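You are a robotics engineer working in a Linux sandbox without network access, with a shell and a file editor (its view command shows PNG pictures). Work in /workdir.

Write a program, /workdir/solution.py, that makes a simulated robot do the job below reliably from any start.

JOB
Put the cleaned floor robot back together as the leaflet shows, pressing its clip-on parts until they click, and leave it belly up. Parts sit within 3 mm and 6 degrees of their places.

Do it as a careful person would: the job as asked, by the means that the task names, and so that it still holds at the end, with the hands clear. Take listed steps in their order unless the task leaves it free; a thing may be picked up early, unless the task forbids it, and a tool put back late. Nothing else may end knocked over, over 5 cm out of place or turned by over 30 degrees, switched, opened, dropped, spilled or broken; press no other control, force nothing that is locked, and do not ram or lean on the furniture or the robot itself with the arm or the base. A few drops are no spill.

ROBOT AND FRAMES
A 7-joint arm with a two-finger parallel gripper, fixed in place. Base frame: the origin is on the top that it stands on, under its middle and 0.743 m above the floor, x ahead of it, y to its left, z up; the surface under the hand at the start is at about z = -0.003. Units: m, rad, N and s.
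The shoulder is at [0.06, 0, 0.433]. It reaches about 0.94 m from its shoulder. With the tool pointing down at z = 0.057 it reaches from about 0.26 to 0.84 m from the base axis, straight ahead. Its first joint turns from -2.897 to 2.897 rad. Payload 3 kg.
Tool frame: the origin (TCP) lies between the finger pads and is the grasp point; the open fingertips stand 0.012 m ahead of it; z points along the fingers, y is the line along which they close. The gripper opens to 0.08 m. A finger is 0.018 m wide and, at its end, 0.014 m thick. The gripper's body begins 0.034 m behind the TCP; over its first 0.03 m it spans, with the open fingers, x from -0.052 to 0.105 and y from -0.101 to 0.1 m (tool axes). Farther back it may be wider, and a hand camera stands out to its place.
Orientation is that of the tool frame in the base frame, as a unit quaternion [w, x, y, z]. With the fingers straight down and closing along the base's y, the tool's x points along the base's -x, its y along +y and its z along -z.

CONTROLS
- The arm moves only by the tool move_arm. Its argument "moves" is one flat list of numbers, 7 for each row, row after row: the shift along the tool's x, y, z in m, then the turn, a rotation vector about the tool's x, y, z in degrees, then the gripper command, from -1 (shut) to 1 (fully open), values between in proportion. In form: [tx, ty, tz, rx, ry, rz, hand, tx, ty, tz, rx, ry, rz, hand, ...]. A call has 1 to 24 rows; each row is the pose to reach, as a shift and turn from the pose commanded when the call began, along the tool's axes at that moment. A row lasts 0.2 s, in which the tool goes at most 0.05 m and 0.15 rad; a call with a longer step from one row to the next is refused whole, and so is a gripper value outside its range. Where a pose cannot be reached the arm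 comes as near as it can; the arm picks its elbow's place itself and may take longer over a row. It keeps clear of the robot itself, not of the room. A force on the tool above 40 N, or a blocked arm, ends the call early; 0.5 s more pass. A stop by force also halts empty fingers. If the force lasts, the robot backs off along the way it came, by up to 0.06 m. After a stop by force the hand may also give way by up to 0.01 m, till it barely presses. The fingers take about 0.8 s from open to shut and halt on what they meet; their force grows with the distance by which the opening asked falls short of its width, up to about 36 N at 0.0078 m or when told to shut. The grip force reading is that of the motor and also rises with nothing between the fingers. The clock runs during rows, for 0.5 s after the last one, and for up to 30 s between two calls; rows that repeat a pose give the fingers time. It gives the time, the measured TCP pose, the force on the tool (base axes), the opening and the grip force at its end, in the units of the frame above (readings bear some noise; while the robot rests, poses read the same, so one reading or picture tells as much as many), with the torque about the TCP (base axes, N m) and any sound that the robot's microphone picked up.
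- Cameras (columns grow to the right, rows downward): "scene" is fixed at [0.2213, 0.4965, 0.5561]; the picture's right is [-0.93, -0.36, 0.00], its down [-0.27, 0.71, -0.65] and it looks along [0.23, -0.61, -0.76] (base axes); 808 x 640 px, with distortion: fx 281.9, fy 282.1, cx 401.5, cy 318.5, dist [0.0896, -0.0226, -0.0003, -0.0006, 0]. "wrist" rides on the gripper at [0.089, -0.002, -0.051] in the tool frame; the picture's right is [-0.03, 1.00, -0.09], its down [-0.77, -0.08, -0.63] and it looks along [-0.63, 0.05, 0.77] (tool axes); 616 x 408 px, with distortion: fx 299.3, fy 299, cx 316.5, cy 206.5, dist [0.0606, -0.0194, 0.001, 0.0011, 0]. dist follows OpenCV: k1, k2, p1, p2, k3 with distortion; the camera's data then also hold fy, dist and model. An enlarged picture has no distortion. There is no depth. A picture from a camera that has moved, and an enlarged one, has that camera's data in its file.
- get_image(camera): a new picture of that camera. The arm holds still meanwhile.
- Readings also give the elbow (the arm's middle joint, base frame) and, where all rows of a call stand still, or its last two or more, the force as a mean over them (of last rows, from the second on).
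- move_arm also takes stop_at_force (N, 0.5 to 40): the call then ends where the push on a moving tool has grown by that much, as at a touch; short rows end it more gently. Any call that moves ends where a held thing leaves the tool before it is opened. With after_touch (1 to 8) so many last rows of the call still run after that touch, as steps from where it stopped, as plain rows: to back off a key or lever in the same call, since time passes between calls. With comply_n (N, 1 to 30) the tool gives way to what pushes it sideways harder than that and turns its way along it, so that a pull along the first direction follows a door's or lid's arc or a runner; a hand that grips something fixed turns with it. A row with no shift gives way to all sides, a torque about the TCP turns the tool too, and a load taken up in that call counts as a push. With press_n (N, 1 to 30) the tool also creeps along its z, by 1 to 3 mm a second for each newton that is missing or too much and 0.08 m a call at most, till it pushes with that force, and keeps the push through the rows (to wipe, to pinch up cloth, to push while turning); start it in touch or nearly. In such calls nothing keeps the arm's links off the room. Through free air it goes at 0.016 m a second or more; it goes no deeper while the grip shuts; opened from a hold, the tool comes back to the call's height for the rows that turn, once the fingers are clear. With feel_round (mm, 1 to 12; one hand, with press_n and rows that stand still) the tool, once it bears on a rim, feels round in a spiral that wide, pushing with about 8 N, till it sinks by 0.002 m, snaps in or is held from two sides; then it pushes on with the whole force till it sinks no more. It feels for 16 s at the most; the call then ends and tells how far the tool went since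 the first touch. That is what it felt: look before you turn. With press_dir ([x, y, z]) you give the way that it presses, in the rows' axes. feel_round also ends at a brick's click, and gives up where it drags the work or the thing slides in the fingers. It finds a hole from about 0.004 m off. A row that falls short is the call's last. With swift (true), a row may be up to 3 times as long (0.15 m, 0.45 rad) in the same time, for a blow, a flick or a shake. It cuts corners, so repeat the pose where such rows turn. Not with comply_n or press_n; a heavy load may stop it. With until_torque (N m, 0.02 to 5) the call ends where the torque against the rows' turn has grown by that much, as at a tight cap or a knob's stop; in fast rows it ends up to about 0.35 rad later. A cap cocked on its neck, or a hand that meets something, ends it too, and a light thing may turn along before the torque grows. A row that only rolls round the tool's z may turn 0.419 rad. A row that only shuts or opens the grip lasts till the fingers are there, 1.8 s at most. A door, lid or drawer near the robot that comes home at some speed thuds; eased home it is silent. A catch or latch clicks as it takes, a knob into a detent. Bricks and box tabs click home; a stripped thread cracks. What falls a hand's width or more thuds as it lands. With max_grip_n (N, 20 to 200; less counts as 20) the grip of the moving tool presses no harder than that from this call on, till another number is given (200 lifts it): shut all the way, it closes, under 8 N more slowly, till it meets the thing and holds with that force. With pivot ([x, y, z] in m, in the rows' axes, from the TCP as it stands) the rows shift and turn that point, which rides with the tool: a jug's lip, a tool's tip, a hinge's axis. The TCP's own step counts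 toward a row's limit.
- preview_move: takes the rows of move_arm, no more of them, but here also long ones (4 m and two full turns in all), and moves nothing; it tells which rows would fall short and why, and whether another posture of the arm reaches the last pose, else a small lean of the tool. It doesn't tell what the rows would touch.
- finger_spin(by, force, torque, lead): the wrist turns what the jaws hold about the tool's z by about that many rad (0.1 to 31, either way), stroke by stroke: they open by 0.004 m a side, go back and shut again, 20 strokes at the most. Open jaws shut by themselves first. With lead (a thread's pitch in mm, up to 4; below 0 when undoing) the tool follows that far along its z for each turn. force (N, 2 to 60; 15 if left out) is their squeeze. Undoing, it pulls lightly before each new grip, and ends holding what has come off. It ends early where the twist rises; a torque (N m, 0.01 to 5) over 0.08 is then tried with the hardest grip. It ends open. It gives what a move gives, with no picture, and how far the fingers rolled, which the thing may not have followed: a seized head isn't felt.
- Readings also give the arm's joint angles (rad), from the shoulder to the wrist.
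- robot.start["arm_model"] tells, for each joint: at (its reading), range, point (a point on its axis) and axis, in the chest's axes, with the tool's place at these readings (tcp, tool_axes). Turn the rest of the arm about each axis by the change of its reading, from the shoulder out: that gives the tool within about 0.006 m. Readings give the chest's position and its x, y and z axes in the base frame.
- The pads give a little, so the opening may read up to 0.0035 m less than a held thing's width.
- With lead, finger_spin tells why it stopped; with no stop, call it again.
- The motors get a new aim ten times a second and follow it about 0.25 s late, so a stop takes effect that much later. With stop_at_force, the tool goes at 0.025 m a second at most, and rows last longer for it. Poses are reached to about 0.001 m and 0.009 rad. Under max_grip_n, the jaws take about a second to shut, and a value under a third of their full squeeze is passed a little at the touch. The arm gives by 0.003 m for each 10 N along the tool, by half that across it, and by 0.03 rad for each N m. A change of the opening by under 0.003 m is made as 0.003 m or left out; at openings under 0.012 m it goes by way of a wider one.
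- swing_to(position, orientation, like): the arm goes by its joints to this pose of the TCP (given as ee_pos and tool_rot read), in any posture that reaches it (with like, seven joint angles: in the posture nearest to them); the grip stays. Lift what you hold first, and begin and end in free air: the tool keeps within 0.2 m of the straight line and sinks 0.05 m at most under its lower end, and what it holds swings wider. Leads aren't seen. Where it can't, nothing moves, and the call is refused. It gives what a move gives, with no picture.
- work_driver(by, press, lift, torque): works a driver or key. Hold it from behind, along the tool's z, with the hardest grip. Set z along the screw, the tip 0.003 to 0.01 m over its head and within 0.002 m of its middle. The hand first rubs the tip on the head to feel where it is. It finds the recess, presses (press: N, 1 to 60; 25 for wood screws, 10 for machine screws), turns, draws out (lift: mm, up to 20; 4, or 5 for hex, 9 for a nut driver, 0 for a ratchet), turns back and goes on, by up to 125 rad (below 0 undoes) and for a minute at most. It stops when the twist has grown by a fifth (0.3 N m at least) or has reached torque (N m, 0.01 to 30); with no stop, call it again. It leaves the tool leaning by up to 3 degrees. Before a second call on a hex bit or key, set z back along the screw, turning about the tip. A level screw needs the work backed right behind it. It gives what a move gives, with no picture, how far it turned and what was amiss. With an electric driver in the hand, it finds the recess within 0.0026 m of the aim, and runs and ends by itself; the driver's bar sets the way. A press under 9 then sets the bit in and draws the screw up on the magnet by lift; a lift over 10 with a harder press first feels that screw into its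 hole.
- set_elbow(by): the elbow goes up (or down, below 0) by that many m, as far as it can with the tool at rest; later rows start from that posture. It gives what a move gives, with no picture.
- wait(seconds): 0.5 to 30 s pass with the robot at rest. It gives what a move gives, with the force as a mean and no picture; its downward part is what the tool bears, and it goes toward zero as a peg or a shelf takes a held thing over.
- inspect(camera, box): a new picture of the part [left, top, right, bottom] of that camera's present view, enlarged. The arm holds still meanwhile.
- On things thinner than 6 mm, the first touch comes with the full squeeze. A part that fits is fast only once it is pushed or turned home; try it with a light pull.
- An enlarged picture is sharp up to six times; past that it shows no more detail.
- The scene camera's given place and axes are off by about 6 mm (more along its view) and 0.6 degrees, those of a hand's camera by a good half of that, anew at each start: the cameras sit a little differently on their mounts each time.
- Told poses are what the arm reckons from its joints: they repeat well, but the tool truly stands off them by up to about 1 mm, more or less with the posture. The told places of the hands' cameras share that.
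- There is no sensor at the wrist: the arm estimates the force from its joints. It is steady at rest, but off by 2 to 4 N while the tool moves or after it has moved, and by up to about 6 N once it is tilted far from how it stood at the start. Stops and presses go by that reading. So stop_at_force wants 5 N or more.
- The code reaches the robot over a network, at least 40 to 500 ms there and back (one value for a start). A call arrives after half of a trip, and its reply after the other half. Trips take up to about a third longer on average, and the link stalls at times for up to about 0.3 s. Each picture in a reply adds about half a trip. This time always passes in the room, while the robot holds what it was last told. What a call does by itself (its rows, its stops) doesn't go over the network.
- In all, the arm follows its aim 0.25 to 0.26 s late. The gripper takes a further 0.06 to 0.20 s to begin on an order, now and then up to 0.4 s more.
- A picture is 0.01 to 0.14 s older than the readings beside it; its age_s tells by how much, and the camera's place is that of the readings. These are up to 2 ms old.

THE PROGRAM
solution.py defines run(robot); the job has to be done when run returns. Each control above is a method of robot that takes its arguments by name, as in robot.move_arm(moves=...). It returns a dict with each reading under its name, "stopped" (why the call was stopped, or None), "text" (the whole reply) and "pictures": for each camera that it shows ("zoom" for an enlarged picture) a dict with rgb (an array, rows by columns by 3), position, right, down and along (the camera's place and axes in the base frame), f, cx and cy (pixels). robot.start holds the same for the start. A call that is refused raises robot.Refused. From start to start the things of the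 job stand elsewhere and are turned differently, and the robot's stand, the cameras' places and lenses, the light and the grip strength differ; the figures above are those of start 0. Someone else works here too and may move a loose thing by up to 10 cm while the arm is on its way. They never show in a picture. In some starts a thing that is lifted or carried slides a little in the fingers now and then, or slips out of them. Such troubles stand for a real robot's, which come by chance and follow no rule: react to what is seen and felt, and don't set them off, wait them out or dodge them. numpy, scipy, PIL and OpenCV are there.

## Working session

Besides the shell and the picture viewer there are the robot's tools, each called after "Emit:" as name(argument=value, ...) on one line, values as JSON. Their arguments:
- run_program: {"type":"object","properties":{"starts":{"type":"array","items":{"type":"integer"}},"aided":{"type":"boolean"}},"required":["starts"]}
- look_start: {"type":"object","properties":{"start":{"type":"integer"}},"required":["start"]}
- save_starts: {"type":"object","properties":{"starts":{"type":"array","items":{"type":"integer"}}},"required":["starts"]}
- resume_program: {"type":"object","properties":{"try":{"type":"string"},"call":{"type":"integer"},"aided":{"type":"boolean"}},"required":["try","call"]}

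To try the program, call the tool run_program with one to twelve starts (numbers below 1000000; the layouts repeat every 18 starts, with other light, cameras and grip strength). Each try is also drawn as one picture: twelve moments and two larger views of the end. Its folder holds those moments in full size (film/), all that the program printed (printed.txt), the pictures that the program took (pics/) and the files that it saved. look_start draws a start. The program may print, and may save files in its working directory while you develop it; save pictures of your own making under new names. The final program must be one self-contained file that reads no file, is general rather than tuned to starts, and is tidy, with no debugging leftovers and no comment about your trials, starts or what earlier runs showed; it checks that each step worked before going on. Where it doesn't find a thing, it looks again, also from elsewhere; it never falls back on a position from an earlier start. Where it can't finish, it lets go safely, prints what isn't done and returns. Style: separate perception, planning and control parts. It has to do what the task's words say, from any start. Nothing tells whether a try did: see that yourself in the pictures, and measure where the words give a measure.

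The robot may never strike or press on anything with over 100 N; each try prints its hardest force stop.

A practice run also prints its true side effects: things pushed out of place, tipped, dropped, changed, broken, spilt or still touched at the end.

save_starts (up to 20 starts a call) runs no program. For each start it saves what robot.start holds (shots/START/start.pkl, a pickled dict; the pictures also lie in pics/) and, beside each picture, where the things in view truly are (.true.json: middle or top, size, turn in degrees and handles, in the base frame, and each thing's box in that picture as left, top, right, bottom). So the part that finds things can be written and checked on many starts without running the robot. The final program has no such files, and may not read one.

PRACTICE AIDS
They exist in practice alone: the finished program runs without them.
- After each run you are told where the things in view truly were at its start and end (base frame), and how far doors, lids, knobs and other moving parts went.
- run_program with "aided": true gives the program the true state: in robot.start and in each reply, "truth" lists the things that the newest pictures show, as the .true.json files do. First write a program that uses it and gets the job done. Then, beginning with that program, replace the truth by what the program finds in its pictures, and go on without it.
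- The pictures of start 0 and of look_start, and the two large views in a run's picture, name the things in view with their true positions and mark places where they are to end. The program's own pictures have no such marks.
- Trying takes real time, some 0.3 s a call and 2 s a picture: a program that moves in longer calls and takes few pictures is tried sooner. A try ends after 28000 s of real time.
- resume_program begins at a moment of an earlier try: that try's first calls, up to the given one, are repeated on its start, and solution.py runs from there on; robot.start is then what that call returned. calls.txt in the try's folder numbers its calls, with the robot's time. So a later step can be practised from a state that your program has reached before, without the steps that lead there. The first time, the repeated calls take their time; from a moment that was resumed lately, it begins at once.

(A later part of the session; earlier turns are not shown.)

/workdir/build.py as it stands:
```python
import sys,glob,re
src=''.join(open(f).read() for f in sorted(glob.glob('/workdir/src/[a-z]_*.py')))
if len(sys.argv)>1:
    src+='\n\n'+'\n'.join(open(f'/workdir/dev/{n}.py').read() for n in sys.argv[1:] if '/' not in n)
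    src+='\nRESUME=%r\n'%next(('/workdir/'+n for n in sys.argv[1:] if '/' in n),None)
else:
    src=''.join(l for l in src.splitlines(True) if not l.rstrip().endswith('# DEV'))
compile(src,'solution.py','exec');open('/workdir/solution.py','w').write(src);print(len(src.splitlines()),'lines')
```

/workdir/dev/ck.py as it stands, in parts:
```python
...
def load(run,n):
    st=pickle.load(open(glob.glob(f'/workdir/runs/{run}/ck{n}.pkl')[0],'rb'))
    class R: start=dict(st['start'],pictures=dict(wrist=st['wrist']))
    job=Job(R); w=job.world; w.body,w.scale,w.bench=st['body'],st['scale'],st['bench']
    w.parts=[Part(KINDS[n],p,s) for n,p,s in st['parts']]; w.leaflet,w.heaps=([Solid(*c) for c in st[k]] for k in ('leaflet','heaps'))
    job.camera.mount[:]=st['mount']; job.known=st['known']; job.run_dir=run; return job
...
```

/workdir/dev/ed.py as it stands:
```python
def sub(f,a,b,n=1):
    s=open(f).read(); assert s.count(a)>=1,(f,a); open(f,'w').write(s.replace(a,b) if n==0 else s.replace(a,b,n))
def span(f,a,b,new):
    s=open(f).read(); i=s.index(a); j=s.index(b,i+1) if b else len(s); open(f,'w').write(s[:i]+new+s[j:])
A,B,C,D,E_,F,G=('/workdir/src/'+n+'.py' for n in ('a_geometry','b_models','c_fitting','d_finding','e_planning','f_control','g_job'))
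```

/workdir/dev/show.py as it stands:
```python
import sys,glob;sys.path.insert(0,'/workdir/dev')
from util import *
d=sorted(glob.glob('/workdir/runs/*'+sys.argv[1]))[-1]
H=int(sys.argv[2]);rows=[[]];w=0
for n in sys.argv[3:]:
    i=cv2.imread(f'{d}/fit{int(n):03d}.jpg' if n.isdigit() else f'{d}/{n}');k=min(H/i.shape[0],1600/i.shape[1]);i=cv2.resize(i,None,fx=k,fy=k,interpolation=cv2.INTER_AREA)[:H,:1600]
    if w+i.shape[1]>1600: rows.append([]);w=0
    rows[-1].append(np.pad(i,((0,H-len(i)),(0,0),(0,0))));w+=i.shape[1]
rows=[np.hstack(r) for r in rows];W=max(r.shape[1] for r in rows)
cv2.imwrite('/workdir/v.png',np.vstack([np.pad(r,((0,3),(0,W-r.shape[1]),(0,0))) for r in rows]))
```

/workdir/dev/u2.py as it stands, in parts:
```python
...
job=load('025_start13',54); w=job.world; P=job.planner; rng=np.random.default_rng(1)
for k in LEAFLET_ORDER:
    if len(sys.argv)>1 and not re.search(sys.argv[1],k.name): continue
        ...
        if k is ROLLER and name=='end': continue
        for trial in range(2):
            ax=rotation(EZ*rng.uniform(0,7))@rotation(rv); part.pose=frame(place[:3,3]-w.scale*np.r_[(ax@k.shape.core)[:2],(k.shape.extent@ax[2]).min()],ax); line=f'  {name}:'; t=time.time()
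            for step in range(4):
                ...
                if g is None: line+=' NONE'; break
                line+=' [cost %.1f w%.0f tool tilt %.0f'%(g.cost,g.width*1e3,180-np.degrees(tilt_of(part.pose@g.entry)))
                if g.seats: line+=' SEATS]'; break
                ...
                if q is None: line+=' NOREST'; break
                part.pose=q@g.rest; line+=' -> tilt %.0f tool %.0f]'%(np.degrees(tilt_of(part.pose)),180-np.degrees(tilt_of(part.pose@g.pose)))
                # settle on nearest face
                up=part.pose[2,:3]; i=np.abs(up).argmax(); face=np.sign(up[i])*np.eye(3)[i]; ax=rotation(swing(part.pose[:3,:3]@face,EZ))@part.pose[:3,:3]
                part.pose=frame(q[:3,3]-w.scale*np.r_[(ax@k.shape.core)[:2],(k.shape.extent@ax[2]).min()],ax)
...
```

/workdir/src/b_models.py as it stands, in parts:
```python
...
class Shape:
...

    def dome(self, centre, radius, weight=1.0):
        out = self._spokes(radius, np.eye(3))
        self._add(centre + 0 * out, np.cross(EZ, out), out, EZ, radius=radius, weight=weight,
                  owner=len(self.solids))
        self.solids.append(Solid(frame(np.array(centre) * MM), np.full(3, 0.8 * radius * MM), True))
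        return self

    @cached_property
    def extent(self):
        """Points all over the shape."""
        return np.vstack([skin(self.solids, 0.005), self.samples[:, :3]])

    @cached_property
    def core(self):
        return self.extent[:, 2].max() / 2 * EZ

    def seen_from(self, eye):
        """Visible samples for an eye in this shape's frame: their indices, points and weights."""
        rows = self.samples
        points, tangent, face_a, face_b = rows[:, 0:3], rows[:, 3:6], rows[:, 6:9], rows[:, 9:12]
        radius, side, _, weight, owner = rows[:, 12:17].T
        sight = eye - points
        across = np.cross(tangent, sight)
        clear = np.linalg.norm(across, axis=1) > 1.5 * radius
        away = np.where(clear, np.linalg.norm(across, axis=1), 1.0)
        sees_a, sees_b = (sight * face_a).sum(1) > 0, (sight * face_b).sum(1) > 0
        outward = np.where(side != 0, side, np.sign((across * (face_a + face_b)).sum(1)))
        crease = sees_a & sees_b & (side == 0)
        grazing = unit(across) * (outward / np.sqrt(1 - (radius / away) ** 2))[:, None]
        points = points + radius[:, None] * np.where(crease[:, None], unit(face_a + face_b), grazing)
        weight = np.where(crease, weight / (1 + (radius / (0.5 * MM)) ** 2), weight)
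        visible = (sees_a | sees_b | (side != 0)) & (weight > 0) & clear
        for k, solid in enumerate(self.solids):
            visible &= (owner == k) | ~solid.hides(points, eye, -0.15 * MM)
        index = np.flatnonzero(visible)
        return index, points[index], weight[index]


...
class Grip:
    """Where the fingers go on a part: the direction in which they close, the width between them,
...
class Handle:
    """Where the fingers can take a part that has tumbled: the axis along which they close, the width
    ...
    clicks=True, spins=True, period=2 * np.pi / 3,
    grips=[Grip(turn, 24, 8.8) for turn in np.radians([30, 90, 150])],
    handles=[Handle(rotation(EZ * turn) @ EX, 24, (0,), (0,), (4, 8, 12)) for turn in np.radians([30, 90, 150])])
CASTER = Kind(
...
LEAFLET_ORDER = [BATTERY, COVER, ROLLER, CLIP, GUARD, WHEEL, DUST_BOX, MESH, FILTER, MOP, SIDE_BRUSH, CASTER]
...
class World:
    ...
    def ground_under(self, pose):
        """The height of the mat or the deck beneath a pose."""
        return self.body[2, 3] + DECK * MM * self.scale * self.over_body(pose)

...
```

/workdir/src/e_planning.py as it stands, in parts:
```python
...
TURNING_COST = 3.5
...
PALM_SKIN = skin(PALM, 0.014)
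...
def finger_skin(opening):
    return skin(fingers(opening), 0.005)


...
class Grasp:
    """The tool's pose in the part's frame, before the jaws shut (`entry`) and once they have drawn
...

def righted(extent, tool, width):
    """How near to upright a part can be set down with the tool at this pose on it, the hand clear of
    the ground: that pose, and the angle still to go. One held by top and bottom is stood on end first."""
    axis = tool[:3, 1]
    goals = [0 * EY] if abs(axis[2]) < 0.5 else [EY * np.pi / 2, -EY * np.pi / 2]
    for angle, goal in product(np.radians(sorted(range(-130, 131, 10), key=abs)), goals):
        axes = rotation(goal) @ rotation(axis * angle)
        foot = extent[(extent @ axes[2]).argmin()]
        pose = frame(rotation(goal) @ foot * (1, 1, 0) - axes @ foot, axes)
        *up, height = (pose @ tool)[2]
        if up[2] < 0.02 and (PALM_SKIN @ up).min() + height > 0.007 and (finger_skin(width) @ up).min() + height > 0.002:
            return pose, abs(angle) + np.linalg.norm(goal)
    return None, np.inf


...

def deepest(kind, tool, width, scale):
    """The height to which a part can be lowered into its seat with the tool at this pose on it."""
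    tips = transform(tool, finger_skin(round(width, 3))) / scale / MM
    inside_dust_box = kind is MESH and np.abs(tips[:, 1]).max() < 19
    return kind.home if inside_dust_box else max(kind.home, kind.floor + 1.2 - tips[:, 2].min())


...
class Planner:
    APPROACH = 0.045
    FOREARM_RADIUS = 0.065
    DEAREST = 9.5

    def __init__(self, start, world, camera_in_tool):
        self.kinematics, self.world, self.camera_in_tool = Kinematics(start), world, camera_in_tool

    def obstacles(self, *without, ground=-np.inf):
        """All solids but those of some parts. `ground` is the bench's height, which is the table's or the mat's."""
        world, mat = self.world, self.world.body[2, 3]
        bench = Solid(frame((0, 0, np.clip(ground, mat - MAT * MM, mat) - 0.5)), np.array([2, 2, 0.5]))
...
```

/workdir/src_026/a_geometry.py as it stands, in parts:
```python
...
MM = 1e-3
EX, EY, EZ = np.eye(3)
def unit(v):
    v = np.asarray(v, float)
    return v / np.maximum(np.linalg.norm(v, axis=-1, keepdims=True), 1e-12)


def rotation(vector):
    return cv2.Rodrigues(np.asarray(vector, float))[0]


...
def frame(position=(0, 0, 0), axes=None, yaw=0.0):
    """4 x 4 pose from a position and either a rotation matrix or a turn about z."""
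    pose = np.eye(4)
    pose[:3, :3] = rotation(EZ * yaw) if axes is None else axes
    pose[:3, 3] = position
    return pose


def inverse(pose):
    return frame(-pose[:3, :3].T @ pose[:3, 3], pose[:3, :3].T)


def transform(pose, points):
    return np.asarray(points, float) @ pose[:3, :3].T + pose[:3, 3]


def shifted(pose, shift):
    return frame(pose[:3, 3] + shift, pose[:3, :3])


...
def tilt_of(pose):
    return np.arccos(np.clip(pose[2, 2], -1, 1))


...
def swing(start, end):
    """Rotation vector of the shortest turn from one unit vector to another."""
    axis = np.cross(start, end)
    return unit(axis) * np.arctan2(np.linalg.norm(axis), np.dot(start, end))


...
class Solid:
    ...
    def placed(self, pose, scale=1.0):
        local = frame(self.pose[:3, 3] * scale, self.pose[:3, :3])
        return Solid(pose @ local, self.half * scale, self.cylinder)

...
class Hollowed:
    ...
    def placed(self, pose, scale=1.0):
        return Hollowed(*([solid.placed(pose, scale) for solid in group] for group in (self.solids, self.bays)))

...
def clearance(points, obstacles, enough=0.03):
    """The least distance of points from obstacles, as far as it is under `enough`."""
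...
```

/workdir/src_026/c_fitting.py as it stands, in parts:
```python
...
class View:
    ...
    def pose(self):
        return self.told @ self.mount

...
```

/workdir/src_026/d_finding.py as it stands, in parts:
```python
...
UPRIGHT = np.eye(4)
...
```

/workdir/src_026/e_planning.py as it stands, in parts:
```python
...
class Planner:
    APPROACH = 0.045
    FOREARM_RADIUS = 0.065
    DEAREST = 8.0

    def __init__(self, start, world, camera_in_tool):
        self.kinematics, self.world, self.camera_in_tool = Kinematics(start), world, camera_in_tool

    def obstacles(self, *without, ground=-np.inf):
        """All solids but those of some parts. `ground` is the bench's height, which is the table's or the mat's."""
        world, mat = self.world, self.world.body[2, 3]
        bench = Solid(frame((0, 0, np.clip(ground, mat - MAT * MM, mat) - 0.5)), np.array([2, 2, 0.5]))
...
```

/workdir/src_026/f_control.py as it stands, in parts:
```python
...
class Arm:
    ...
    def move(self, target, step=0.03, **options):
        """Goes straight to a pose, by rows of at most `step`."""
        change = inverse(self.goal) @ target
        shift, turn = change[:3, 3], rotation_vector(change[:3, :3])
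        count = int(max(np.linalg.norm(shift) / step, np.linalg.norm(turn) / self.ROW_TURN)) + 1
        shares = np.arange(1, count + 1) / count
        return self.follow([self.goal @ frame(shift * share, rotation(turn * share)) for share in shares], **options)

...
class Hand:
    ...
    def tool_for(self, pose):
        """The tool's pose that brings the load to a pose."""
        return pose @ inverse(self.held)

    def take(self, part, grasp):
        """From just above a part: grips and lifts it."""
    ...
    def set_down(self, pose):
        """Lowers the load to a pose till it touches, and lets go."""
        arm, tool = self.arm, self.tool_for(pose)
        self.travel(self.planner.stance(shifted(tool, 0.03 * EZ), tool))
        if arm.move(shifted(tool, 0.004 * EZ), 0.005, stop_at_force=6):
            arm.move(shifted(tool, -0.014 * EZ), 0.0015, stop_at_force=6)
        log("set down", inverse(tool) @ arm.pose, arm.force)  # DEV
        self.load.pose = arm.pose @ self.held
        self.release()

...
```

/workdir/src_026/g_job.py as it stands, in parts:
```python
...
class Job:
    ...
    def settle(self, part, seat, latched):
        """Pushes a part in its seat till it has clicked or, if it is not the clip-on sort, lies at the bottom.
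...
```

```bash
cd /workdir; ./lg 027_start13 . 190 | grep -v checkpoint | head -70
```

```text
403 727:   ~ moved mesh screen [33 -193 -47] -41 
403 727:   ~ moved side brush [-12 -16 0] 53 
403 727:   ~ moved axle clip [-74 -74 6] -259 
417 760: doubtful side brush 0.988 {-0.3 0.6 11.8|-0 t2} 
427 795: examined side brush 0.946 0.946 1 {-0.5 0.3 15.8|-0 t180}  #1
437 831: examined side brush 0.929 0.929 1 {-0.3 0.2 15.7|-0 t180}  #2
439 856: grasp side brush 7.04 0 False 0.022 0.038 
441 862: confirm 0.928 0.928 0.863 {-0.3 0.2 15.6|-0 t180}  #3
445 868: gripped 0.0211 0.022 [-0.9 0.5 1.9] 
447 870: in hand 0.906 0.78 <0.8 0.1 0.9|0.2 8.2 0.5> {-1.0 -0.2 14.7|-1 t172}  #4
448 874:   refusal it found no way there; nothing moved 
448 874: refused [1.45 0.719 -0.236 2.21 2.63 -0.466 -0.646] [2.13 0.894 -0.702 2.4 -0.353 0.71 -0.596] 
448 874:   refusal it found no way there; nothing moved 
448 874: refused [1.45 0.719 -0.236 2.21 2.63 -0.466 -0.646] [1.79 0.807 -0.469 2.3 1.14 0.122 -0.621] 
453 886:   > stopped in row 6: touch 
453 886: set down <-1.4 0.3 0.6|0.1 -0.3 0.2> [-0.4 0.5 -0.9] 
454 887:   ~ moved side brush [17 -11 -25] 1 
466 910: examined side brush 0.931 0.931 1 {0.7 0.6 15.6|0 t180}  #5
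468 929: grasp side brush 6.99 0 False 0.022 0.038 
470 936: confirm 0.929 0.928 0.865 {0.6 0.6 15.6|0 t180}  #6
474 943: gripped 0.0203 0.022 [0.8 -0.8 0.8] 
476 944: in hand 0.851 0.775 <2.5 0.1 -1.8|0 2.2 -0.5> {2.0 -2.4 16.0|0 t178}  #7
481 960:   > stopped in row 6: touch 
481 960: set down <-0.5 0 0.8|0.1 -0.2 0> [0.1 -0.5 0.7] 
482 961:   ~ moved side brush [1 -12 -35] -13 
496 993: examined side brush 0.912 0.933 0.993 {-1.4 1.4 13.9|-1 t172}  #8
498 1015: grasp side brush 9.44 1.48 False 0.022 0.038 
500 1018: confirm 0.933 0.975 0.0616 {-1.4 1.4 13.9|-1 t172}  #9
504 1025: gripped 0.02 0.022 [-0.5 -1.9 1] 
506 1027: in hand 0.987 0.188 <-0.2 0.6 0.6|-0.2 -6.8 -0.8> {-1.6 1.5 13.9|-0 t179}  #10
513 1043:   > stopped in row 6: touch 
513 1043: set down <-1.4 0.3 0.1|0.1 0 0.3> [0.5 0.1 1.5] 
514 1044:   ~ moved side brush [16 -23 -36] -59 
527 1068: examined side brush 0.944 0.944 0.995 {-0.9 0 15.8|0 t180}  #11
527 1068: TROUBLE side brush no grasp reaches it 
532 1092: relocated 0.97 <0.7 0.3 0|0 0 0.1>  #12
542 1113: examined side brush 0.953 0.953 1 {-1.0 0.1 15.7|0 t179}  #13
542 1113: TROUBLE side brush no grasp reaches it 
547 1136: relocated 0.967 <-0.1 0 -0.2|0 0 0>  #14
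557 1156: examined side brush 0.936 0.936 1 {-1.0 0.2 15.8|0 t179}  #15
557 1156: TROUBLE side brush no grasp reaches it 
562 1181: relocated 0.975 <0.1 0.1 0.1|0 0 0>  #16
572 1202: examined side brush 0.951 0.951 1 {-1.0 0.2 15.7|0 t179}  #17
572 1202: TROUBLE side brush no grasp reaches it 
577 1229: relocated 0.978 <0 -0.3 0|0 0 0>  #18
587 1249: examined side brush 0.959 0.959 1 {-1.0 0.1 15.6|0 t179}  #19
587 1249: TROUBLE side brush no grasp reaches it 
592 1272: relocated 0.978 <0 0.1 0|0 0 0>  #20
602 1292: examined side brush 0.931 0.931 1 {-1.0 0.1 15.6|0 t180}  #21
602 1292: TROUBLE side brush no grasp reaches it 
607 1319: relocated 0.967 <-0.1 0 0.1|0 0 0>  #22
617 1338: examined side brush 0.947 0.947 1 {-0.9 0.1 15.8|0 t179}  #23
617 1338: TROUBLE side brush no grasp reaches it 
622 1360: relocated 0.969 <-0.2 0.2 0.2|0 0 0>  #24
632 1379: examined side brush 0.918 0.918 0.998 {-0.9 0.1 15.8|0 t180}  #25
632 1379: TROUBLE side brush no grasp reaches it 
637 1404: relocated 0.975 <0.1 -0.3 -0.3|0 0 0>  #26
647 1424: examined side brush 0.929 0.929 0.998 {-1.0 0.1 15.8|0 t180}  #27
647 1424: TROUBLE side brush no grasp reaches it 
652 1449: relocated 0.969 <0 0.1 0.3|0 0 0>  #28
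662 1469: examined side brush 0.933 0.933 1 {-1.0 0.1 15.7|0 t179}  #29
662 1469: TROUBLE side brush no grasp reaches it 
667 1495: relocated 0.975 <0.1 0 -0.1|0 0 0>  #30
677 1514: examined side brush 0.944 0.944 1 {-1.0 0.1 15.5|0 t179}  #31
677 1514: TROUBLE side brush no grasp reaches it 
682 1538: relocated 0.973 <0 0.1 -0.2|0 0 0>  #32
692 1558: examined side brush 0.946 0.946 1 {-1.1 0.1 15.8|0 t180}  #33
692 1558: TROUBLE side brush no grasp reaches it 
697 1582: relocated 0.966 <0.1 -0.2 -0.1|-0.1 -0.1 0.1>  #34
707 1602: examined side brush 0.945 0.945 1 {-1.0 0.2 15.8|0 t180}  #35
```

View /workdir/runs/027_start13/film.png

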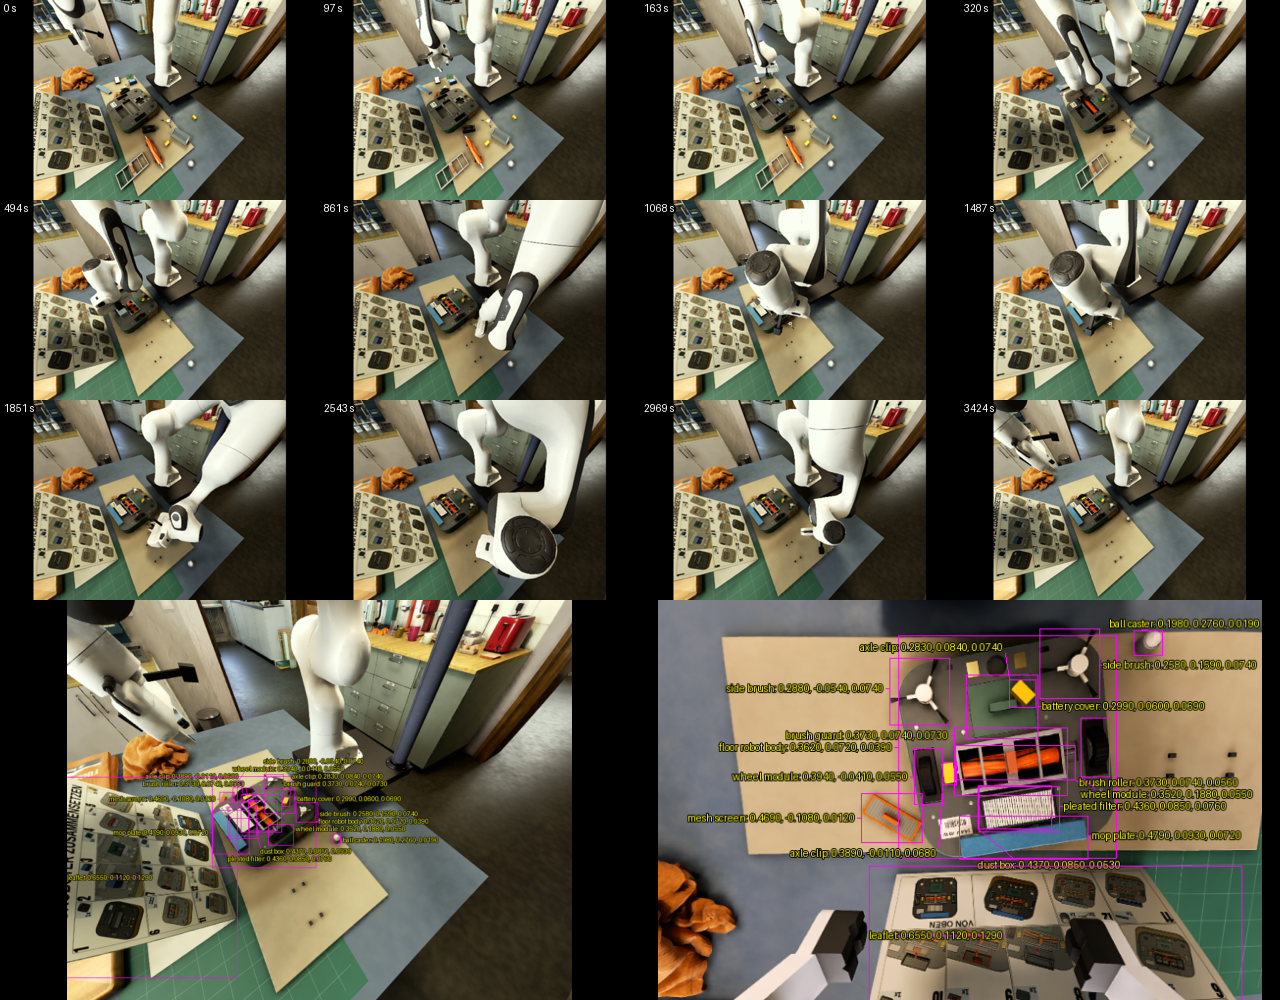

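```bash
cd /workdir && ./lg 027_start13 . 170 | grep -v checkpoint | sed -n '73,150p'; ./lg 027_start13 'rest'
```

```text
722 1647: examined side brush 0.927 0.927 1 {-0.9 0.2 15.7|0 t179}  #37
724 1670: grasp side brush 9.47 1.17 False 0.022 0.038 
726 1673: confirm 0.932 0.957 0.896 {-0.9 0.1 15.8|0 t180}  #38
730 1680: gripped 0.02 0.022 [0.4 -1.3 1.7] 
732 1682: in hand 0.974 0.781 <1.1 0.7 0.1|0 -0.9 -1.3> {-0.3 0.4 15.2|0 t178}  #39
735 1692:   > stopped in row 4: touch 
735 1692: set down <-0.6 0.5 -0.6|-0.2 0.1 0.2> [0.1 -1.5 1.8] 
736 1694:   ~ moved side brush [-1 -6 -7] -4 
748 1719: examined side brush 0.938 0.938 1 {1.3 -0.3 15.8|-0 t180}  #40
750 1743: grasp side brush 7 0 False 0.022 0.038 
752 1750: confirm 0.935 0.925 0.87 {1.3 -0.3 15.8|-0 t180}  #41
756 1756: gripped 0.0203 0.022 [-0.9 -2.2 1.6] 
758 1758: in hand 0.891 0.768 <1.7 0.3 -1.2|0.1 2.0 -0.5> {1.7 -2.2 15.5|0 t178}  #42
759 1762:   refusal it found no way there; nothing moved 
759 1762: refused [1.28 0.379 -0.319 2.68 -0.321 0.457 -3.5] [1.94 0.931 -0.609 2.23 -0.322 0.963 -0.523] 
763 1772:   > stopped in row 3: touch 
763 1772: set down <3.2 0.1 -1.8|0.2 0 -0.3> [1 0.2 3.2] 
764 1773:   ~ moved side brush [35 -45 -44] -57 
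776 1796: examined side brush 0.904 0.904 1 {-1.1 0.4 15.5|-0 t180}  #43
778 1820: grasp side brush 9.19 1.13 False 0.022 0.038 
780 1825: confirm 0.903 0.913 0.945 {-1.0 0.5 15.6|-0 t180}  #44
784 1832: gripped 0.0203 0.022 [1.2 -1 3.4] 
786 1834: in hand 0.979 0.462 <-0.6 0.2 -0.2|0 -0.1 -0.5> {0.5 0 15.6|-0 t180}  #45
787 1839:   refusal it found no way there; nothing moved 
787 1839: refused [0.431 0.595 0.454 2.23 2.51 -0.433 -0.267] [1.24 0.68 -0.174 2.32 1.08 0.216 -0.451] 
793 1851:   > stopped in row 2: touch 
793 1851: set down <3.7 -0.3 -1.9|-0.1 -0.1 0> [-2.1 -0.8 2.5] 
794 1852:   ~ moved side brush [4 -5 -13] -10 
808 1880: examined side brush 0.949 0.949 1 {0.2 -0.3 15.8|-0 t180}  #46
810 1904: grasp side brush 7.42 0.156 False 0.022 0.038 
812 1908: confirm 0.911 0.76 0.88 {0.4 -0.3 15.9|-0 t180}  #47
816 1915: gripped 0.0203 0.022 [-0.1 -0.1 3] 
818 1916: in hand 0.98 0.414 <-0.3 0.4 -0.5|-0.2 0.2 0.6> {1.1 0.1 15.7|0 t180}  #48
821 1927:   > stopped in row 4: touch 
821 1927: set down <-1.1 0.4 -0.8|-0.1 0.2 0.3> [-1.4 0.4 3.4] 
822 1929:   ~ moved side brush [30 30 -43] -27 
837 1956: examined side brush 0.918 0.918 1 {0.2 0.5 15.6|-0 t179}  #49
839 1975: grasp side brush 6.93 0 False 0.022 0.038 
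841 1979: confirm 0.897 0.856 0.868 {0.2 0.5 15.8|-0 t180}  #50
845 1986: gripped 0.0211 0.022 [0.5 -1.4 2.3] 
847 1988: in hand 0.892 0.775 <2.3 0.2 -1.9|0.1 1.8 0.9> {-1.9 0.2 16.7|-1 t179}  #51
852 2001:   > stopped in row 3: touch 
852 2001: set down <3.8 0.4 -1.7|0 0.2 0> [-0.8 -3.4 2.7] 
853 2002:   ~ moved side brush [-12 -33 -29] -34 
866 2025: examined side brush 0.548 0.558 1 {5.1 -1.1 -8.1|3 t24}  #52
871 2042: doubtful side brush 0.974 {1.5 1.0 14.5|-0 t5} 
883 2081: examined side brush 0.94 0.94 1 {0.4 1.1 15.8|0 t180}  #53
893 2120: examined side brush 0.927 0.927 1 {0.4 1.2 15.7|0 t180}  #54
895 2142: grasp side brush 6.97 0.00198 False 0.022 0.038 
897 2147: confirm 0.925 0.922 0.872 {0.4 1.1 15.7|0 t180}  #55
901 2155: gripped 0.0203 0.022 [-0.2 -1.9 1.5] 
903 2156: in hand 0.884 0.765 <1.8 0.2 -1.3|0.1 2.4 0.3> {1.2 -0.8 16.5|-0 t178}  #56
908 2170:   > stopped in row 8: touch 
908 2170: set down <-3.4 -0.3 1.3|-0.1 0 -0.2> [0.3 -0.7 1.9] 
909 2172:   ~ moved side brush [1 -30 -34] -8 
921 2193: examined side brush 0.941 0.941 1 {-0.9 0.6 15.6|-1 t180}  #57
923 2211: grasp side brush 7.47 0.234 False 0.022 0.038 
925 2214: confirm 0.935 0.925 0.889 {-0.9 0.6 15.7|-1 t180}  #58
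929 2222: gripped 0.0203 0.022 [-1.6 -3.4 0.8] 
931 2223: in hand 0.957 0.416 <-1.5 0.4 -3.8|-0.1 6.1 -0.3> {-0.3 1.5 15.9|-0 t174}  #59
933 2230:   > stopped: the held thing left the tool 
933 2230: TROUBLE side brush it slipped out of the fingers 
940 2239: relocated 0.614 <0.1 0.3 -2.4|0 0.1 0.6>  #60
946 2245: doubtful side brush 0.946 {-1.0 -1.0 -1.6|0 t1} 
956 2275: examined side brush 0.948 0.948 1 {-0.3 -1.2 0.3|0 t0}  #61
966 2309: examined side brush 0.961 0.961 1 {-0.4 -1.0 0.2|0 t0}  #62
966 2309: grasp side brush 0.0395 0 True 0.0221 0.038 
968 2327: confirm 0.954 0.945 0.91 {-0.3 -1.0 0.3|0 t0}  #63
972 2337: gripped 0.0208 0.0221 [-1.2 0.5 0.8] 
974 2338: in hand 0.949 0.717 <-0.1 0.3 0.2|-0.2 -1.7 -0.2> {-0.6 -1.9 -0.8|0 t2}  #64
976 2347:   refusal it found no way there; nothing moved 
976 2347: refused [0.709 0.309 -0.009 2.79 0.049 0.042 1.86] [0.569 0.366 0.26 2.66 2.6 -0.135 -0.408] 
979 2353: in hand 0.937 0.759 <0.7 0 -0.6|-0.1 -0.1 0.3> {0 -0.6 0.2|-1 t1}  #65
979 2353: body 0.747 0.108 <3.6 -1.7 -1.7|0 0.5 -0.6> 1  #66
981 2359:   at 75.51 for 72.2 [0.3 -1.2 1.4] 
982 2364:   > the tool went since the first touch: [-0.0004, 0.0002, 0.0001] | stopped in row 5: it sank and bears again, or is held from two sides 
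983 2365:   at 73.07 for 72.2 [0.8 -1.1 4.4] 
984 2367:   > stopped in row 2: touch 
```

```bash
cd /workdir; ./lg 027_start13 . 150 | grep -v checkpoint | sed -n '151,195p'; python3 dev/show.py 027_start13 300 34 60 66
```

```text
985 2371:   > heard: snap | stopped in row 17: touch 
985 2371:   at 71.96 for 67.3 [-0.5 -0.6 3.2] 
985 2371:   at 71.96 for 67.3 [-0.5 -0.6 3.2] 
986 2371: in hand 0.948 0.738 <0.2 0.1 0.4|0 -1.0 3.1> {0 -0.2 0.2|-0 t1}  #67
986 2371: askew -4.38 
987 2373: release at 74.59 1 
989 2376: SEATED side brush 1 {0 0.3 -0.5|2 t0} 
992 2382: examined ball caster 0.918 0.918 1 {-1.0 -0.4 -2.6|6 t0}  #68
992 2382: grasp ball caster 0.00925 0 True 0.0256 0.042 
994 2386: confirm 0.954 0.966 1 {-0.1 -0.6 0.4|8 t0}  #69
998 2394: gripped 0.0242 0.0256 [0.7 -0.3 2.6] 
1000 2396: in hand 0.964 0.746 <0.3 0.3 0.3|0 0.4 0.5> {0.5 -0.9 0.5|7 t1}  #70
1001 2400:   refusal it found no way there; nothing moved 
1001 2400: refused [1.2 0.552 0.044 2.13 -0.049 0.475 -0.305] [0.144 0.225 0.301 2.82 2.65 -0.131 0.737] 
1005 2408: in hand 0.957 0.764 <0.7 0 2.3|0 -0.7 -1.4> {-0.3 -0.2 1.3|8 t1}  #71
1005 2408: body 0.455 0.0923 <0.4 -5.7 -2.1|0 -0.1 -0.3> 1  #72
1005 2408: TROUBLE ball caster the body has moved 
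1006 2412:   refusal it found no way there; nothing moved 
1006 2412: refused [0.113 0.223 0.351 2.83 2.59 -0.133 0.817] [1.24 0.552 -0.00213 2.12 -0.000701 0.478 -0.324] 
1011 2424:   > stopped in row 6: touch 
1011 2424: set down <-1.4 -0.3 -0.4|0.2 0.1 -0.1> [-0.2 -0.7 2.2] 
1020 2436: relocated 0.413 <-6.4 2.3 -1.2|0.1 0 1.8>  #73
1023 2443: examined ball caster 0.91 0.91 1 {0.6 -0.8 4.7|9 t0}  #74
1023 2443: grasp ball caster 0.31 0 True 0.0256 0.042 
1025 2447: confirm 0.943 0.956 1 {-0.1 -0.6 0.4|15 t0}  #75
1029 2455: gripped 0.0239 0.0256 [-0.3 -0.3 1.7] 
1031 2456: in hand 0.968 0.748 <0.2 0.4 0.2|-0.1 0.3 -0.7> {0.2 -0.4 0.7|-15 t1}  #76
1032 2462:   refusal it found no way there; nothing moved 
1032 2462: refused [1.21 0.552 0.028 2.12 -0.038 0.478 -0.415] [0.139 0.222 0.306 2.82 2.65 -0.13 0.757] 
1036 2470: in hand 0.973 0.734 <0.4 0 -0.2|0 -0.3 -1.4> {-0.4 -0.3 1.0|-13 t1}  #77
1036 2470: body 0.503 0.0987 <1.7 -6.1 -2.6|0 -0.1 -0.3> 1  #78
1036 2470: TROUBLE ball caster the body has moved 
1037 2474:   refusal it found no way there; nothing moved 
1037 2474: refused [0.11 0.222 0.344 2.83 2.62 -0.134 0.798] [1.25 0.551 -0.00387 2.12 -0.00125 0.473 -0.406] 
1042 2486:   > stopped in row 6: touch 
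1042 2486: set down <-0.5 -0.1 0.1|0.2 0.1 0.1> [0 -0.7 3.3] 
1051 2498: relocated 0.411 <-6.5 2.1 -0.7|0 0 1.8>  #79
1054 2505: examined ball caster 0.918 0.918 1 {-1.1 -0.5 -2.6|-11 t0}  #80
1054 2505: grasp ball caster 0.414 0 True 0.0256 0.058 
1056 2509: confirm 0.934 0.951 1 {-0.3 -0.4 0|-4 t1}  #81
1060 2517:   ~ moved ball caster [-8 2 0] 2 
1060 2517: gripped 0.0242 0.0256 [-1.2 -0.5 1.3] 
1062 2518: in hand 0.967 0.738 <0.3 0.4 -0.3|0 0.3 0.7> {0.1 -0.2 0.4|-7 t1}  #82
1063 2523:   refusal it found no way there; nothing moved 
1063 2523: refused [1.24 0.552 0.017 2.12 -0.023 0.475 -0.054] [0.154 0.224 0.293 2.82 2.65 -0.126 0.738] 
```

View /workdir/v.png

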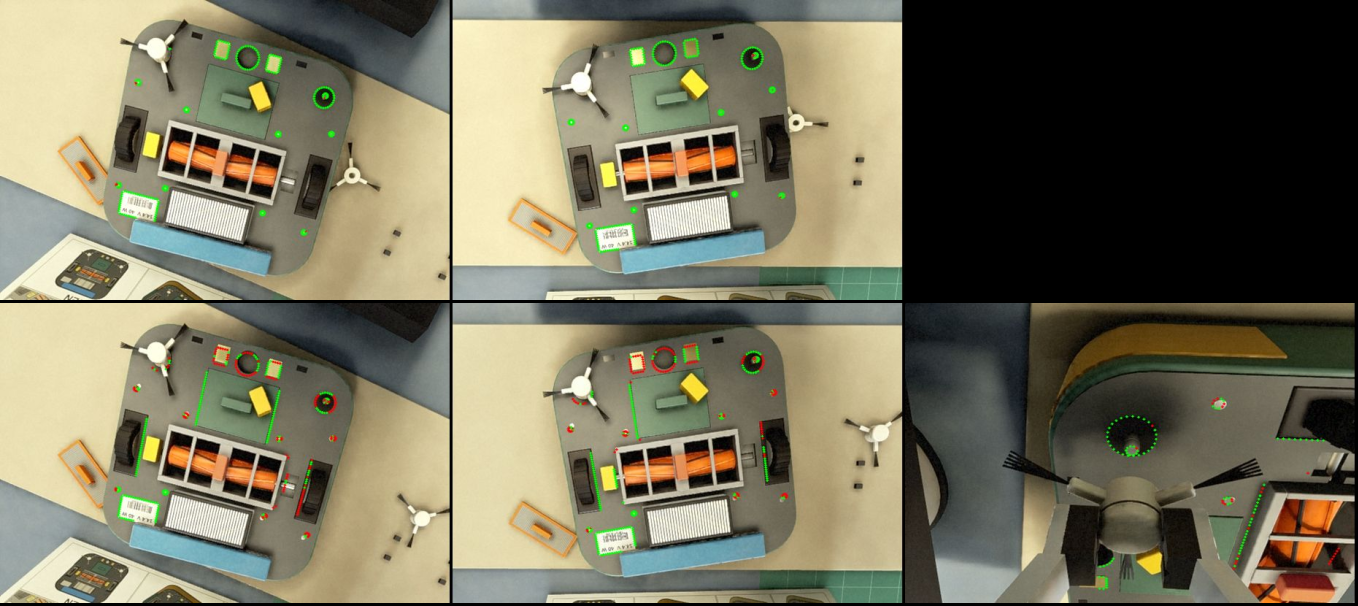

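```bash
cd /workdir && python3 - <<'EOF'
import pickle,glob,numpy as np
for run in ('027_start13','026_start4'):
  for n in sorted(int(f.split('ck')[-1][:-4]) for f in glob.glob(f'runs/{run}/ck*.pkl'))[::2]:
    st=pickle.load(open(f'runs/{run}/ck{n}.pkl','rb')); R=st['body'][:3,:3]; print(n,'%.0e'%np.abs(R@R.T-np.eye(3)).max(),'%.0e'%np.abs(st['goal'][:3,:3]@st['goal'][:3,:3].T-np.eye(3)).max(),end='; ')
  print()
EOF
```

```text
402 1e-08 9e-16; 483 1e-08 2e-16; 532 3e-08 8e-16; 562 3e-07 7e-16; 592 2e-06 7e-16; 622 2e-05 1e-15; 652 2e-04 6e-16; 682 2e-03 7e-16; 712 2e-02 7e-16; 765 2e-02 4e-16; 823 2e-02 2e-16; 910 2e-02 2e-16; 989 5e-02 2e-16; 1051 5e-02 9e-16; 1117 5e-02 2e-16; 1194 5e-02 9e-16; 1258 5e-02 4e-16; 1316 5e-02 3e-16; 1377 5e-02 9e-16; 1445 5e-02 9e-16; 
79 2e-15 9e-16; 123 5e-15 4e-16; 171 2e-14 2e-16; 216 5e-14 4e-16; 254 4e-13 3e-16; 305 1e-12 2e-17; 360 1e-11 2e-16; 413 1e-10 4e-16; 465 9e-10 4e-16; 508 8e-09 8e-16; 
```

```bash
cd /workdir && cat > /tmp/e.py <<'EOF'
exec(open('dev/ed.py').read())
sub(A,"    return frame(-pose[:3, :3].T @ pose[:3, 3], pose[:3, :3].T)\n","    return np.linalg.inv(pose)\n")
span(E_,"def righted(","def deepest(",'''def ways_to_turn(shape, scale, axis):
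    """Poses on the ground that a part can be brought into by turning it about an axis, and a cost for how
    far from upright it then comes to rest. If the axis runs from top to bottom, it is to be stood on end."""
    angles, poses, costs = np.radians(range(-180, 180, 10)), [], []
    for goal in [0 * EY] if abs(axis[2]) < 0.5 else [EY * np.pi / 2, -EY * np.pi / 2]:
        turns = [rotation(goal) @ rotation(axis * angle) for angle in angles]
        feet = [shape.extent[(shape.extent @ turn[2]).argmin()] for turn in turns]
        heights = np.array([turn[2] @ (shape.core - foot) for turn, foot in zip(turns, feet)])
        for k, (angle, turn, foot) in enumerate(zip(angles, turns, feet)):
            k += int(np.sign(angle))
            while way := heights.take((k - 1, k, k + 1), mode="wrap").argmin() - 1:
                k += way
            poses.append(frame(scale * (rotation(goal) @ foot * (1, 1, 0) - turn @ foot), turn))
            costs.append(0.5 * (abs(angles.take(k, mode="wrap")) + np.linalg.norm(goal)) + 0.3 * abs(angle))
    return np.array(poses), np.array(costs)


def righted(poses, costs, tool, width):
    """The cheapest of these poses of a part with the tool on it, raised till the hand is clear of the ground."""
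    ups = (poses @ tool)[:, 2]
    palm, tips = ((points @ ups[:, :3].T).min(0) + ups[:, 3] for points in (PALM_SKIN, finger_skin(width)))
    lifts = np.maximum(0, np.maximum(0.012 - palm, 0.002 - tips))
    costs = np.where((ups[:, 2] < 0.02) & (lifts < 0.035), costs + 25 * lifts, np.inf)
    return shifted(poses[costs.argmin()], lifts[costs.argmin()] * EZ), costs.min()


@lru_cache(maxsize=None)
def turning_grasps_of(kind, scale):
    """Grasps from all sides, as a tumbled part needs them; those that right it farthest come first."""
    grasps, solids = [], [solid.placed(UPRIGHT, scale) for solid in kind.shape.solids]
    for handle in kind.handles:
        width, ways = round(handle.width * MM * scale, 3), ways_to_turn(kind.shape, scale, handle.axis)
        for point, flip, pitch, (x, z) in product(product(handle.xs, handle.ys, handle.zs), (0, np.pi),
                                                  np.radians(range(0, 360, 12)), ((0, 2), (0, 7), (6, 6), (-6, 6))):
            axes = rotation(swing(EY, handle.axis)) @ rotation(EY * pitch) @ rotation(EZ * flip)
            tool = frame(np.array(point) * MM * scale, axes) @ frame((-x * MM, 0, -z * MM))
            if (clearance(transform(tool, PALM_SKIN), solids, 0.005) > 0.004
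                    and clearance(transform(tool, finger_skin(round(width + 0.003, 3))), solids, 0.001) > 0.0005):
                rest, cost = righted(*ways, tool, width)
                grasps.append(Grasp(tool, tool, width, width, False, TURNING_COST + cost + 0.02 * (abs(x) + z), rest))
    return sorted(grasps, key=lambda grasp: grasp.cost)


''')
sub(E_,"DEAREST = 9.5","DEAREST = 8.0")
sub(B,"""    grips=[Grip(turn, 24, 8.8) for turn in np.radians([30, 90, 150])],
    handles=[Handle(rotation(EZ * turn) @ EX, 24, (0,), (0,), (4, 8, 12)) for turn in np.radians([30, 90, 150])])""",
"""    grips=[Grip(np.radians(turn), 24, 8.8, seats=turn % 60 == 30) for turn in range(30, 210, 20)],
    handles=[Handle(rotation(EZ * turn) @ EY, width, (out * np.cos(turn),), (out * np.sin(turn),), heights)
             for turn in np.radians([0, 120, 240]) for width, out, heights in ((24, 0, (4, 8, 12)), (5, 23, (5.6,)))])""")
sub(F,"""        \"\"\"Lowers the load to a pose till it touches, and lets go.\"\"\"
        arm, tool = self.arm, self.tool_for(pose)
""","""        \"\"\"Lowers the load to a pose till it touches or the hand nearly does, and lets go.\"\"\"
        arm, tool = self.arm, self.tool_for(pose)
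        room = transform(tool, PALM_SKIN)[:, 2].min() - self.world.ground_under(pose) - 0.006
""")
sub(F,"arm.move(shifted(tool, -0.014 * EZ), 0.0015","arm.move(shifted(tool, -min(room, 0.014) * EZ), 0.0015")
sub('dev/u2.py',"line+=' -> tilt %.0f tool %.0f]'%(np.degrees(tilt_of(part.pose)),180-np.degrees(tilt_of(part.pose@g.pose)))","line+=' -> tilt %.0f tool %.0f up %.0f]'%(np.degrees(tilt_of(part.pose)),180-np.degrees(tilt_of(part.pose@g.pose)),1e3*transform(g.rest,k.shape.extent*w.scale)[:,2].min())")
sub('dev/u2.py',"up=part.pose[2,:3]; i=np.abs(up).argmax(); face=np.sign(up[i])*np.eye(3)[i];","face=settle(k,part.pose[2,:3]);")
sub('dev/u2.py',"for k in LEAFLET_ORDER:","""def settle(k,u):
    E=k.shape.extent-k.shape.core
    for _ in range(300):
        c=unit(np.vstack([u,u+rng.normal(size=(12,3))*.02])); u=c[(E@c.T).min(0).argmax()]
    return u
for k in LEAFLET_ORDER:""")
sub('dev/u2.py',"range(2):\n            ax","range(1):\n            ax")
EOF
python3 /tmp/e.py; (timeout 550 python3 dev/u2.py 'battery|roller|clip|guard|wheel' > /tmp/a.txt 2>&1 &) ; timeout 550 python3 dev/u2.py 'dust|mesh|filter|mop|side|caster' > /tmp/b.txt 2>&1; sleep 15; cat /tmp/a.txt /tmp/b.txt | sed 's/cost //g; s/tool tilt/t/g; s/\[[0-9.]* w[0-9]* t [0-9]* SEATS\]/OK/'
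```

```text
battery pack 2808 2808 2s
  side: [3.9 w70 t 6 -> tilt 30 tool 54 up 2] OK 1s
  end: [3.7 w35 t 42 -> tilt 0 tool 48 up 0] OK 1s
  upside: [4.8 w35 t 24 -> tilt 80 tool 76 up -0] [3.7 w35 t 6 -> tilt 30 tool 66 up 0] OK 1s
battery cover 1496 1496 1s
  side: [4.3 w3 t 36 -> tilt 90 tool 54 up 0] [4.1 w68 t 24 -> tilt 70 tool 86 up 0] OK 1s
  end: [3.7 w68 t 6 -> tilt 30 tool 54 up 0] OK 0s
  upside: [4.1 w68 t 24 -> tilt 70 tool 86 up 0] OK 0s
brush roller 368 368 0s
  side: NONE 0s
  upside: [4.0 w29 t 24 -> tilt 70 tool 86 up 0] OK 1s
axle clip 2400 2400 2s
  side: [3.9 w28 t 42 -> tilt 30 tool 18 up 0] OK 1s
  end: [3.8 w16 t 18 -> tilt 30 tool 42 up 0] OK 1s
  upside: [5.1 w28 t 48 -> tilt 110 tool 22 up -0] [4.0 w28 t 18 -> tilt 30 tool 42 up 0] OK 3s
brush guard 842 842 2s
  side: [4.4 w10 t 48 -> tilt 90 tool 42 up 0] [3.9 w68 t 24 -> tilt 70 tool 86 up 0] OK 2s
  end: [3.6 w68 t 54 -> tilt 10 tool 26 up 0] OK 3s
  upside: [3.9 w68 t 24 -> tilt 70 tool 86 up 0] OK 1s
wheel module 938 938 1s
  side: NONE 0s
  end: [3.6 w29 t 54 -> tilt 10 tool 26 up 0] OK 0s
  upside: [4.7 w29 t 36 -> tilt 60 tool 84 up 0] [3.6 w29 t 18 -> tilt 10 tool 62 up 0] OK 1s
dust box 1152 1152 3s
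  side: [4.3 w42 t 36 -> tilt 90 tool 54 up 0] [3.6 w46 t 18 -> tilt 10 tool 62 up 0] OK 1s
  end: [3.6 w46 t 18 -> tilt 10 tool 62 up 0] OK 0s
  upside: [4.5 w46 t 60 -> tilt 50 tool 70 up 27] OK 0s
mesh screen 1164 1164 1s
  side: [4.3 w4 t 36 -> tilt 90 tool 54 up 0] [7.3 w39 t 12 -> tilt 100 tool 68 up 0] [5.7 w39 t 48 -> tilt 60 tool 72 up 35] OK 3s
  end: [3.7 w39 t 54 -> tilt 20 tool 16 up 0] OK 1s
  upside: [5.8 w39 t 24 -> tilt 90 tool 66 up 0] [5.7 w39 t 0 -> tilt 90 tool 90 up 0] [5.8 w39 t 24 -> tilt 90 tool 66 up 0] [5.8 w39 t 24 -> tilt 90 tool 66 up 0] 4s
pleated filter 962 962 1s
  side: [4.4 w15 t 60 -> tilt 90 tool 30 up 0] [3.6 w46 t 54 -> tilt 10 tool 26 up -0] OK 1s
  end: [3.7 w46 t 6 -> tilt 20 tool 64 up -0] OK 0s
  upside: [5.9 w46 t 12 -> tilt 80 tool 88 up 0] OK 2s
mop plate 1404 1404 2s
  side: [4.3 w15 t 12 -> tilt 90 tool 78 up 0] [3.6 w30 t 18 -> tilt 10 tool 62 up 0] OK 1s
  end: [3.6 w30 t 54 -> tilt 10 tool 26 up 0] OK 0s
  upside: [4.1 w30 t 36 -> tilt 60 tool 84 up -0] OK 1s
side brush 648 648 4s
  side: [3.9 w5 t 31 -> tilt 30 tool 54 up 0] OK 1s
  end: [3.8 w22 t 54 -> tilt 10 tool 26 up 0] OK 1s
  upside: [4.9 w22 t 24 -> tilt 70 tool 86 up 25] OK 1s
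ball caster 480 480 0s
  side: NONE 0s
  end: [3.9 w26 t 6 -> tilt 30 tool 54 up 5] OK 0s
  upside: [4.9 w26 t 48 -> tilt 110 tool 22 up 0] [4.4 w26 t 11 -> tilt 30 tool 54 up 5] OK 1s
```

```bash
cd /workdir && cat > /tmp/e.py <<'EOF'
exec(open('dev/ed.py').read())
sub(B,"""    def seen_from(self, eye):""","""    @cached_property
    def mass_centre(self):
        return np.average([solid.pose[:3, 3] for solid in self.solids], 0, [solid.half.prod() for solid in self.solids])

    def seen_from(self, eye):""")
sub(E_,"(shape.core - foot)","(shape.mass_centre - foot)")
sub('dev/u2.py',"E=k.shape.extent-k.shape.core","E=k.shape.extent-k.shape.mass_centre")
EOF
python3 /tmp/e.py; timeout 550 python3 dev/u2.py 'cover|mesh|filter|side' | sed 's/cost //g; s/tool tilt/t/g; s/\[[0-9.]* w[0-9]* t [0-9]* SEATS\]/OK/'; python3 build.py aid devlog; rm -rf src_028; cp -r src src_028
```

```text
battery cover 1496 1496 2s
  side: [4.4 w3 t 48 -> tilt 90 tool 42 up 0] [4.1 w68 t 24 -> tilt 70 tool 86 up 0] OK 1s
  end: [3.7 w68 t 54 -> tilt 20 tool 16 up -0] OK 0s
  upside: [4.1 w68 t 24 -> tilt 70 tool 86 up 0] OK 0s
mesh screen 1164 1164 1s
  side: [4.3 w4 t 36 -> tilt 90 tool 54 up 0] [7.3 w39 t 12 -> tilt 100 tool 68 up 0] [4.2 w39 t 24 -> tilt 70 tool 86 up 0] OK 1s
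  end: [3.7 w39 t 54 -> tilt 20 tool 16 up 0] OK 0s
  upside: [4.5 w39 t 24 -> tilt 70 tool 86 up 16] OK 1s
pleated filter 962 962 1s
  side: [4.4 w15 t 48 -> tilt 90 tool 42 up 0] [3.6 w46 t 54 -> tilt 10 tool 26 up -0] OK 0s
  end: [3.6 w46 t 54 -> tilt 10 tool 26 up -0] OK 0s
  upside: [5.9 w46 t 12 -> tilt 80 tool 88 up 0] OK 2s
side brush 648 648 3s
  side: [3.8 w5 t 59 -> tilt 20 tool 16 up 0] OK 1s
  end: [3.9 w22 t 6 -> tilt 40 tool 56 up -0] OK 1s
  upside: [4.9 w22 t 24 -> tilt 70 tool 86 up 25] OK 2s
2321 lines
```

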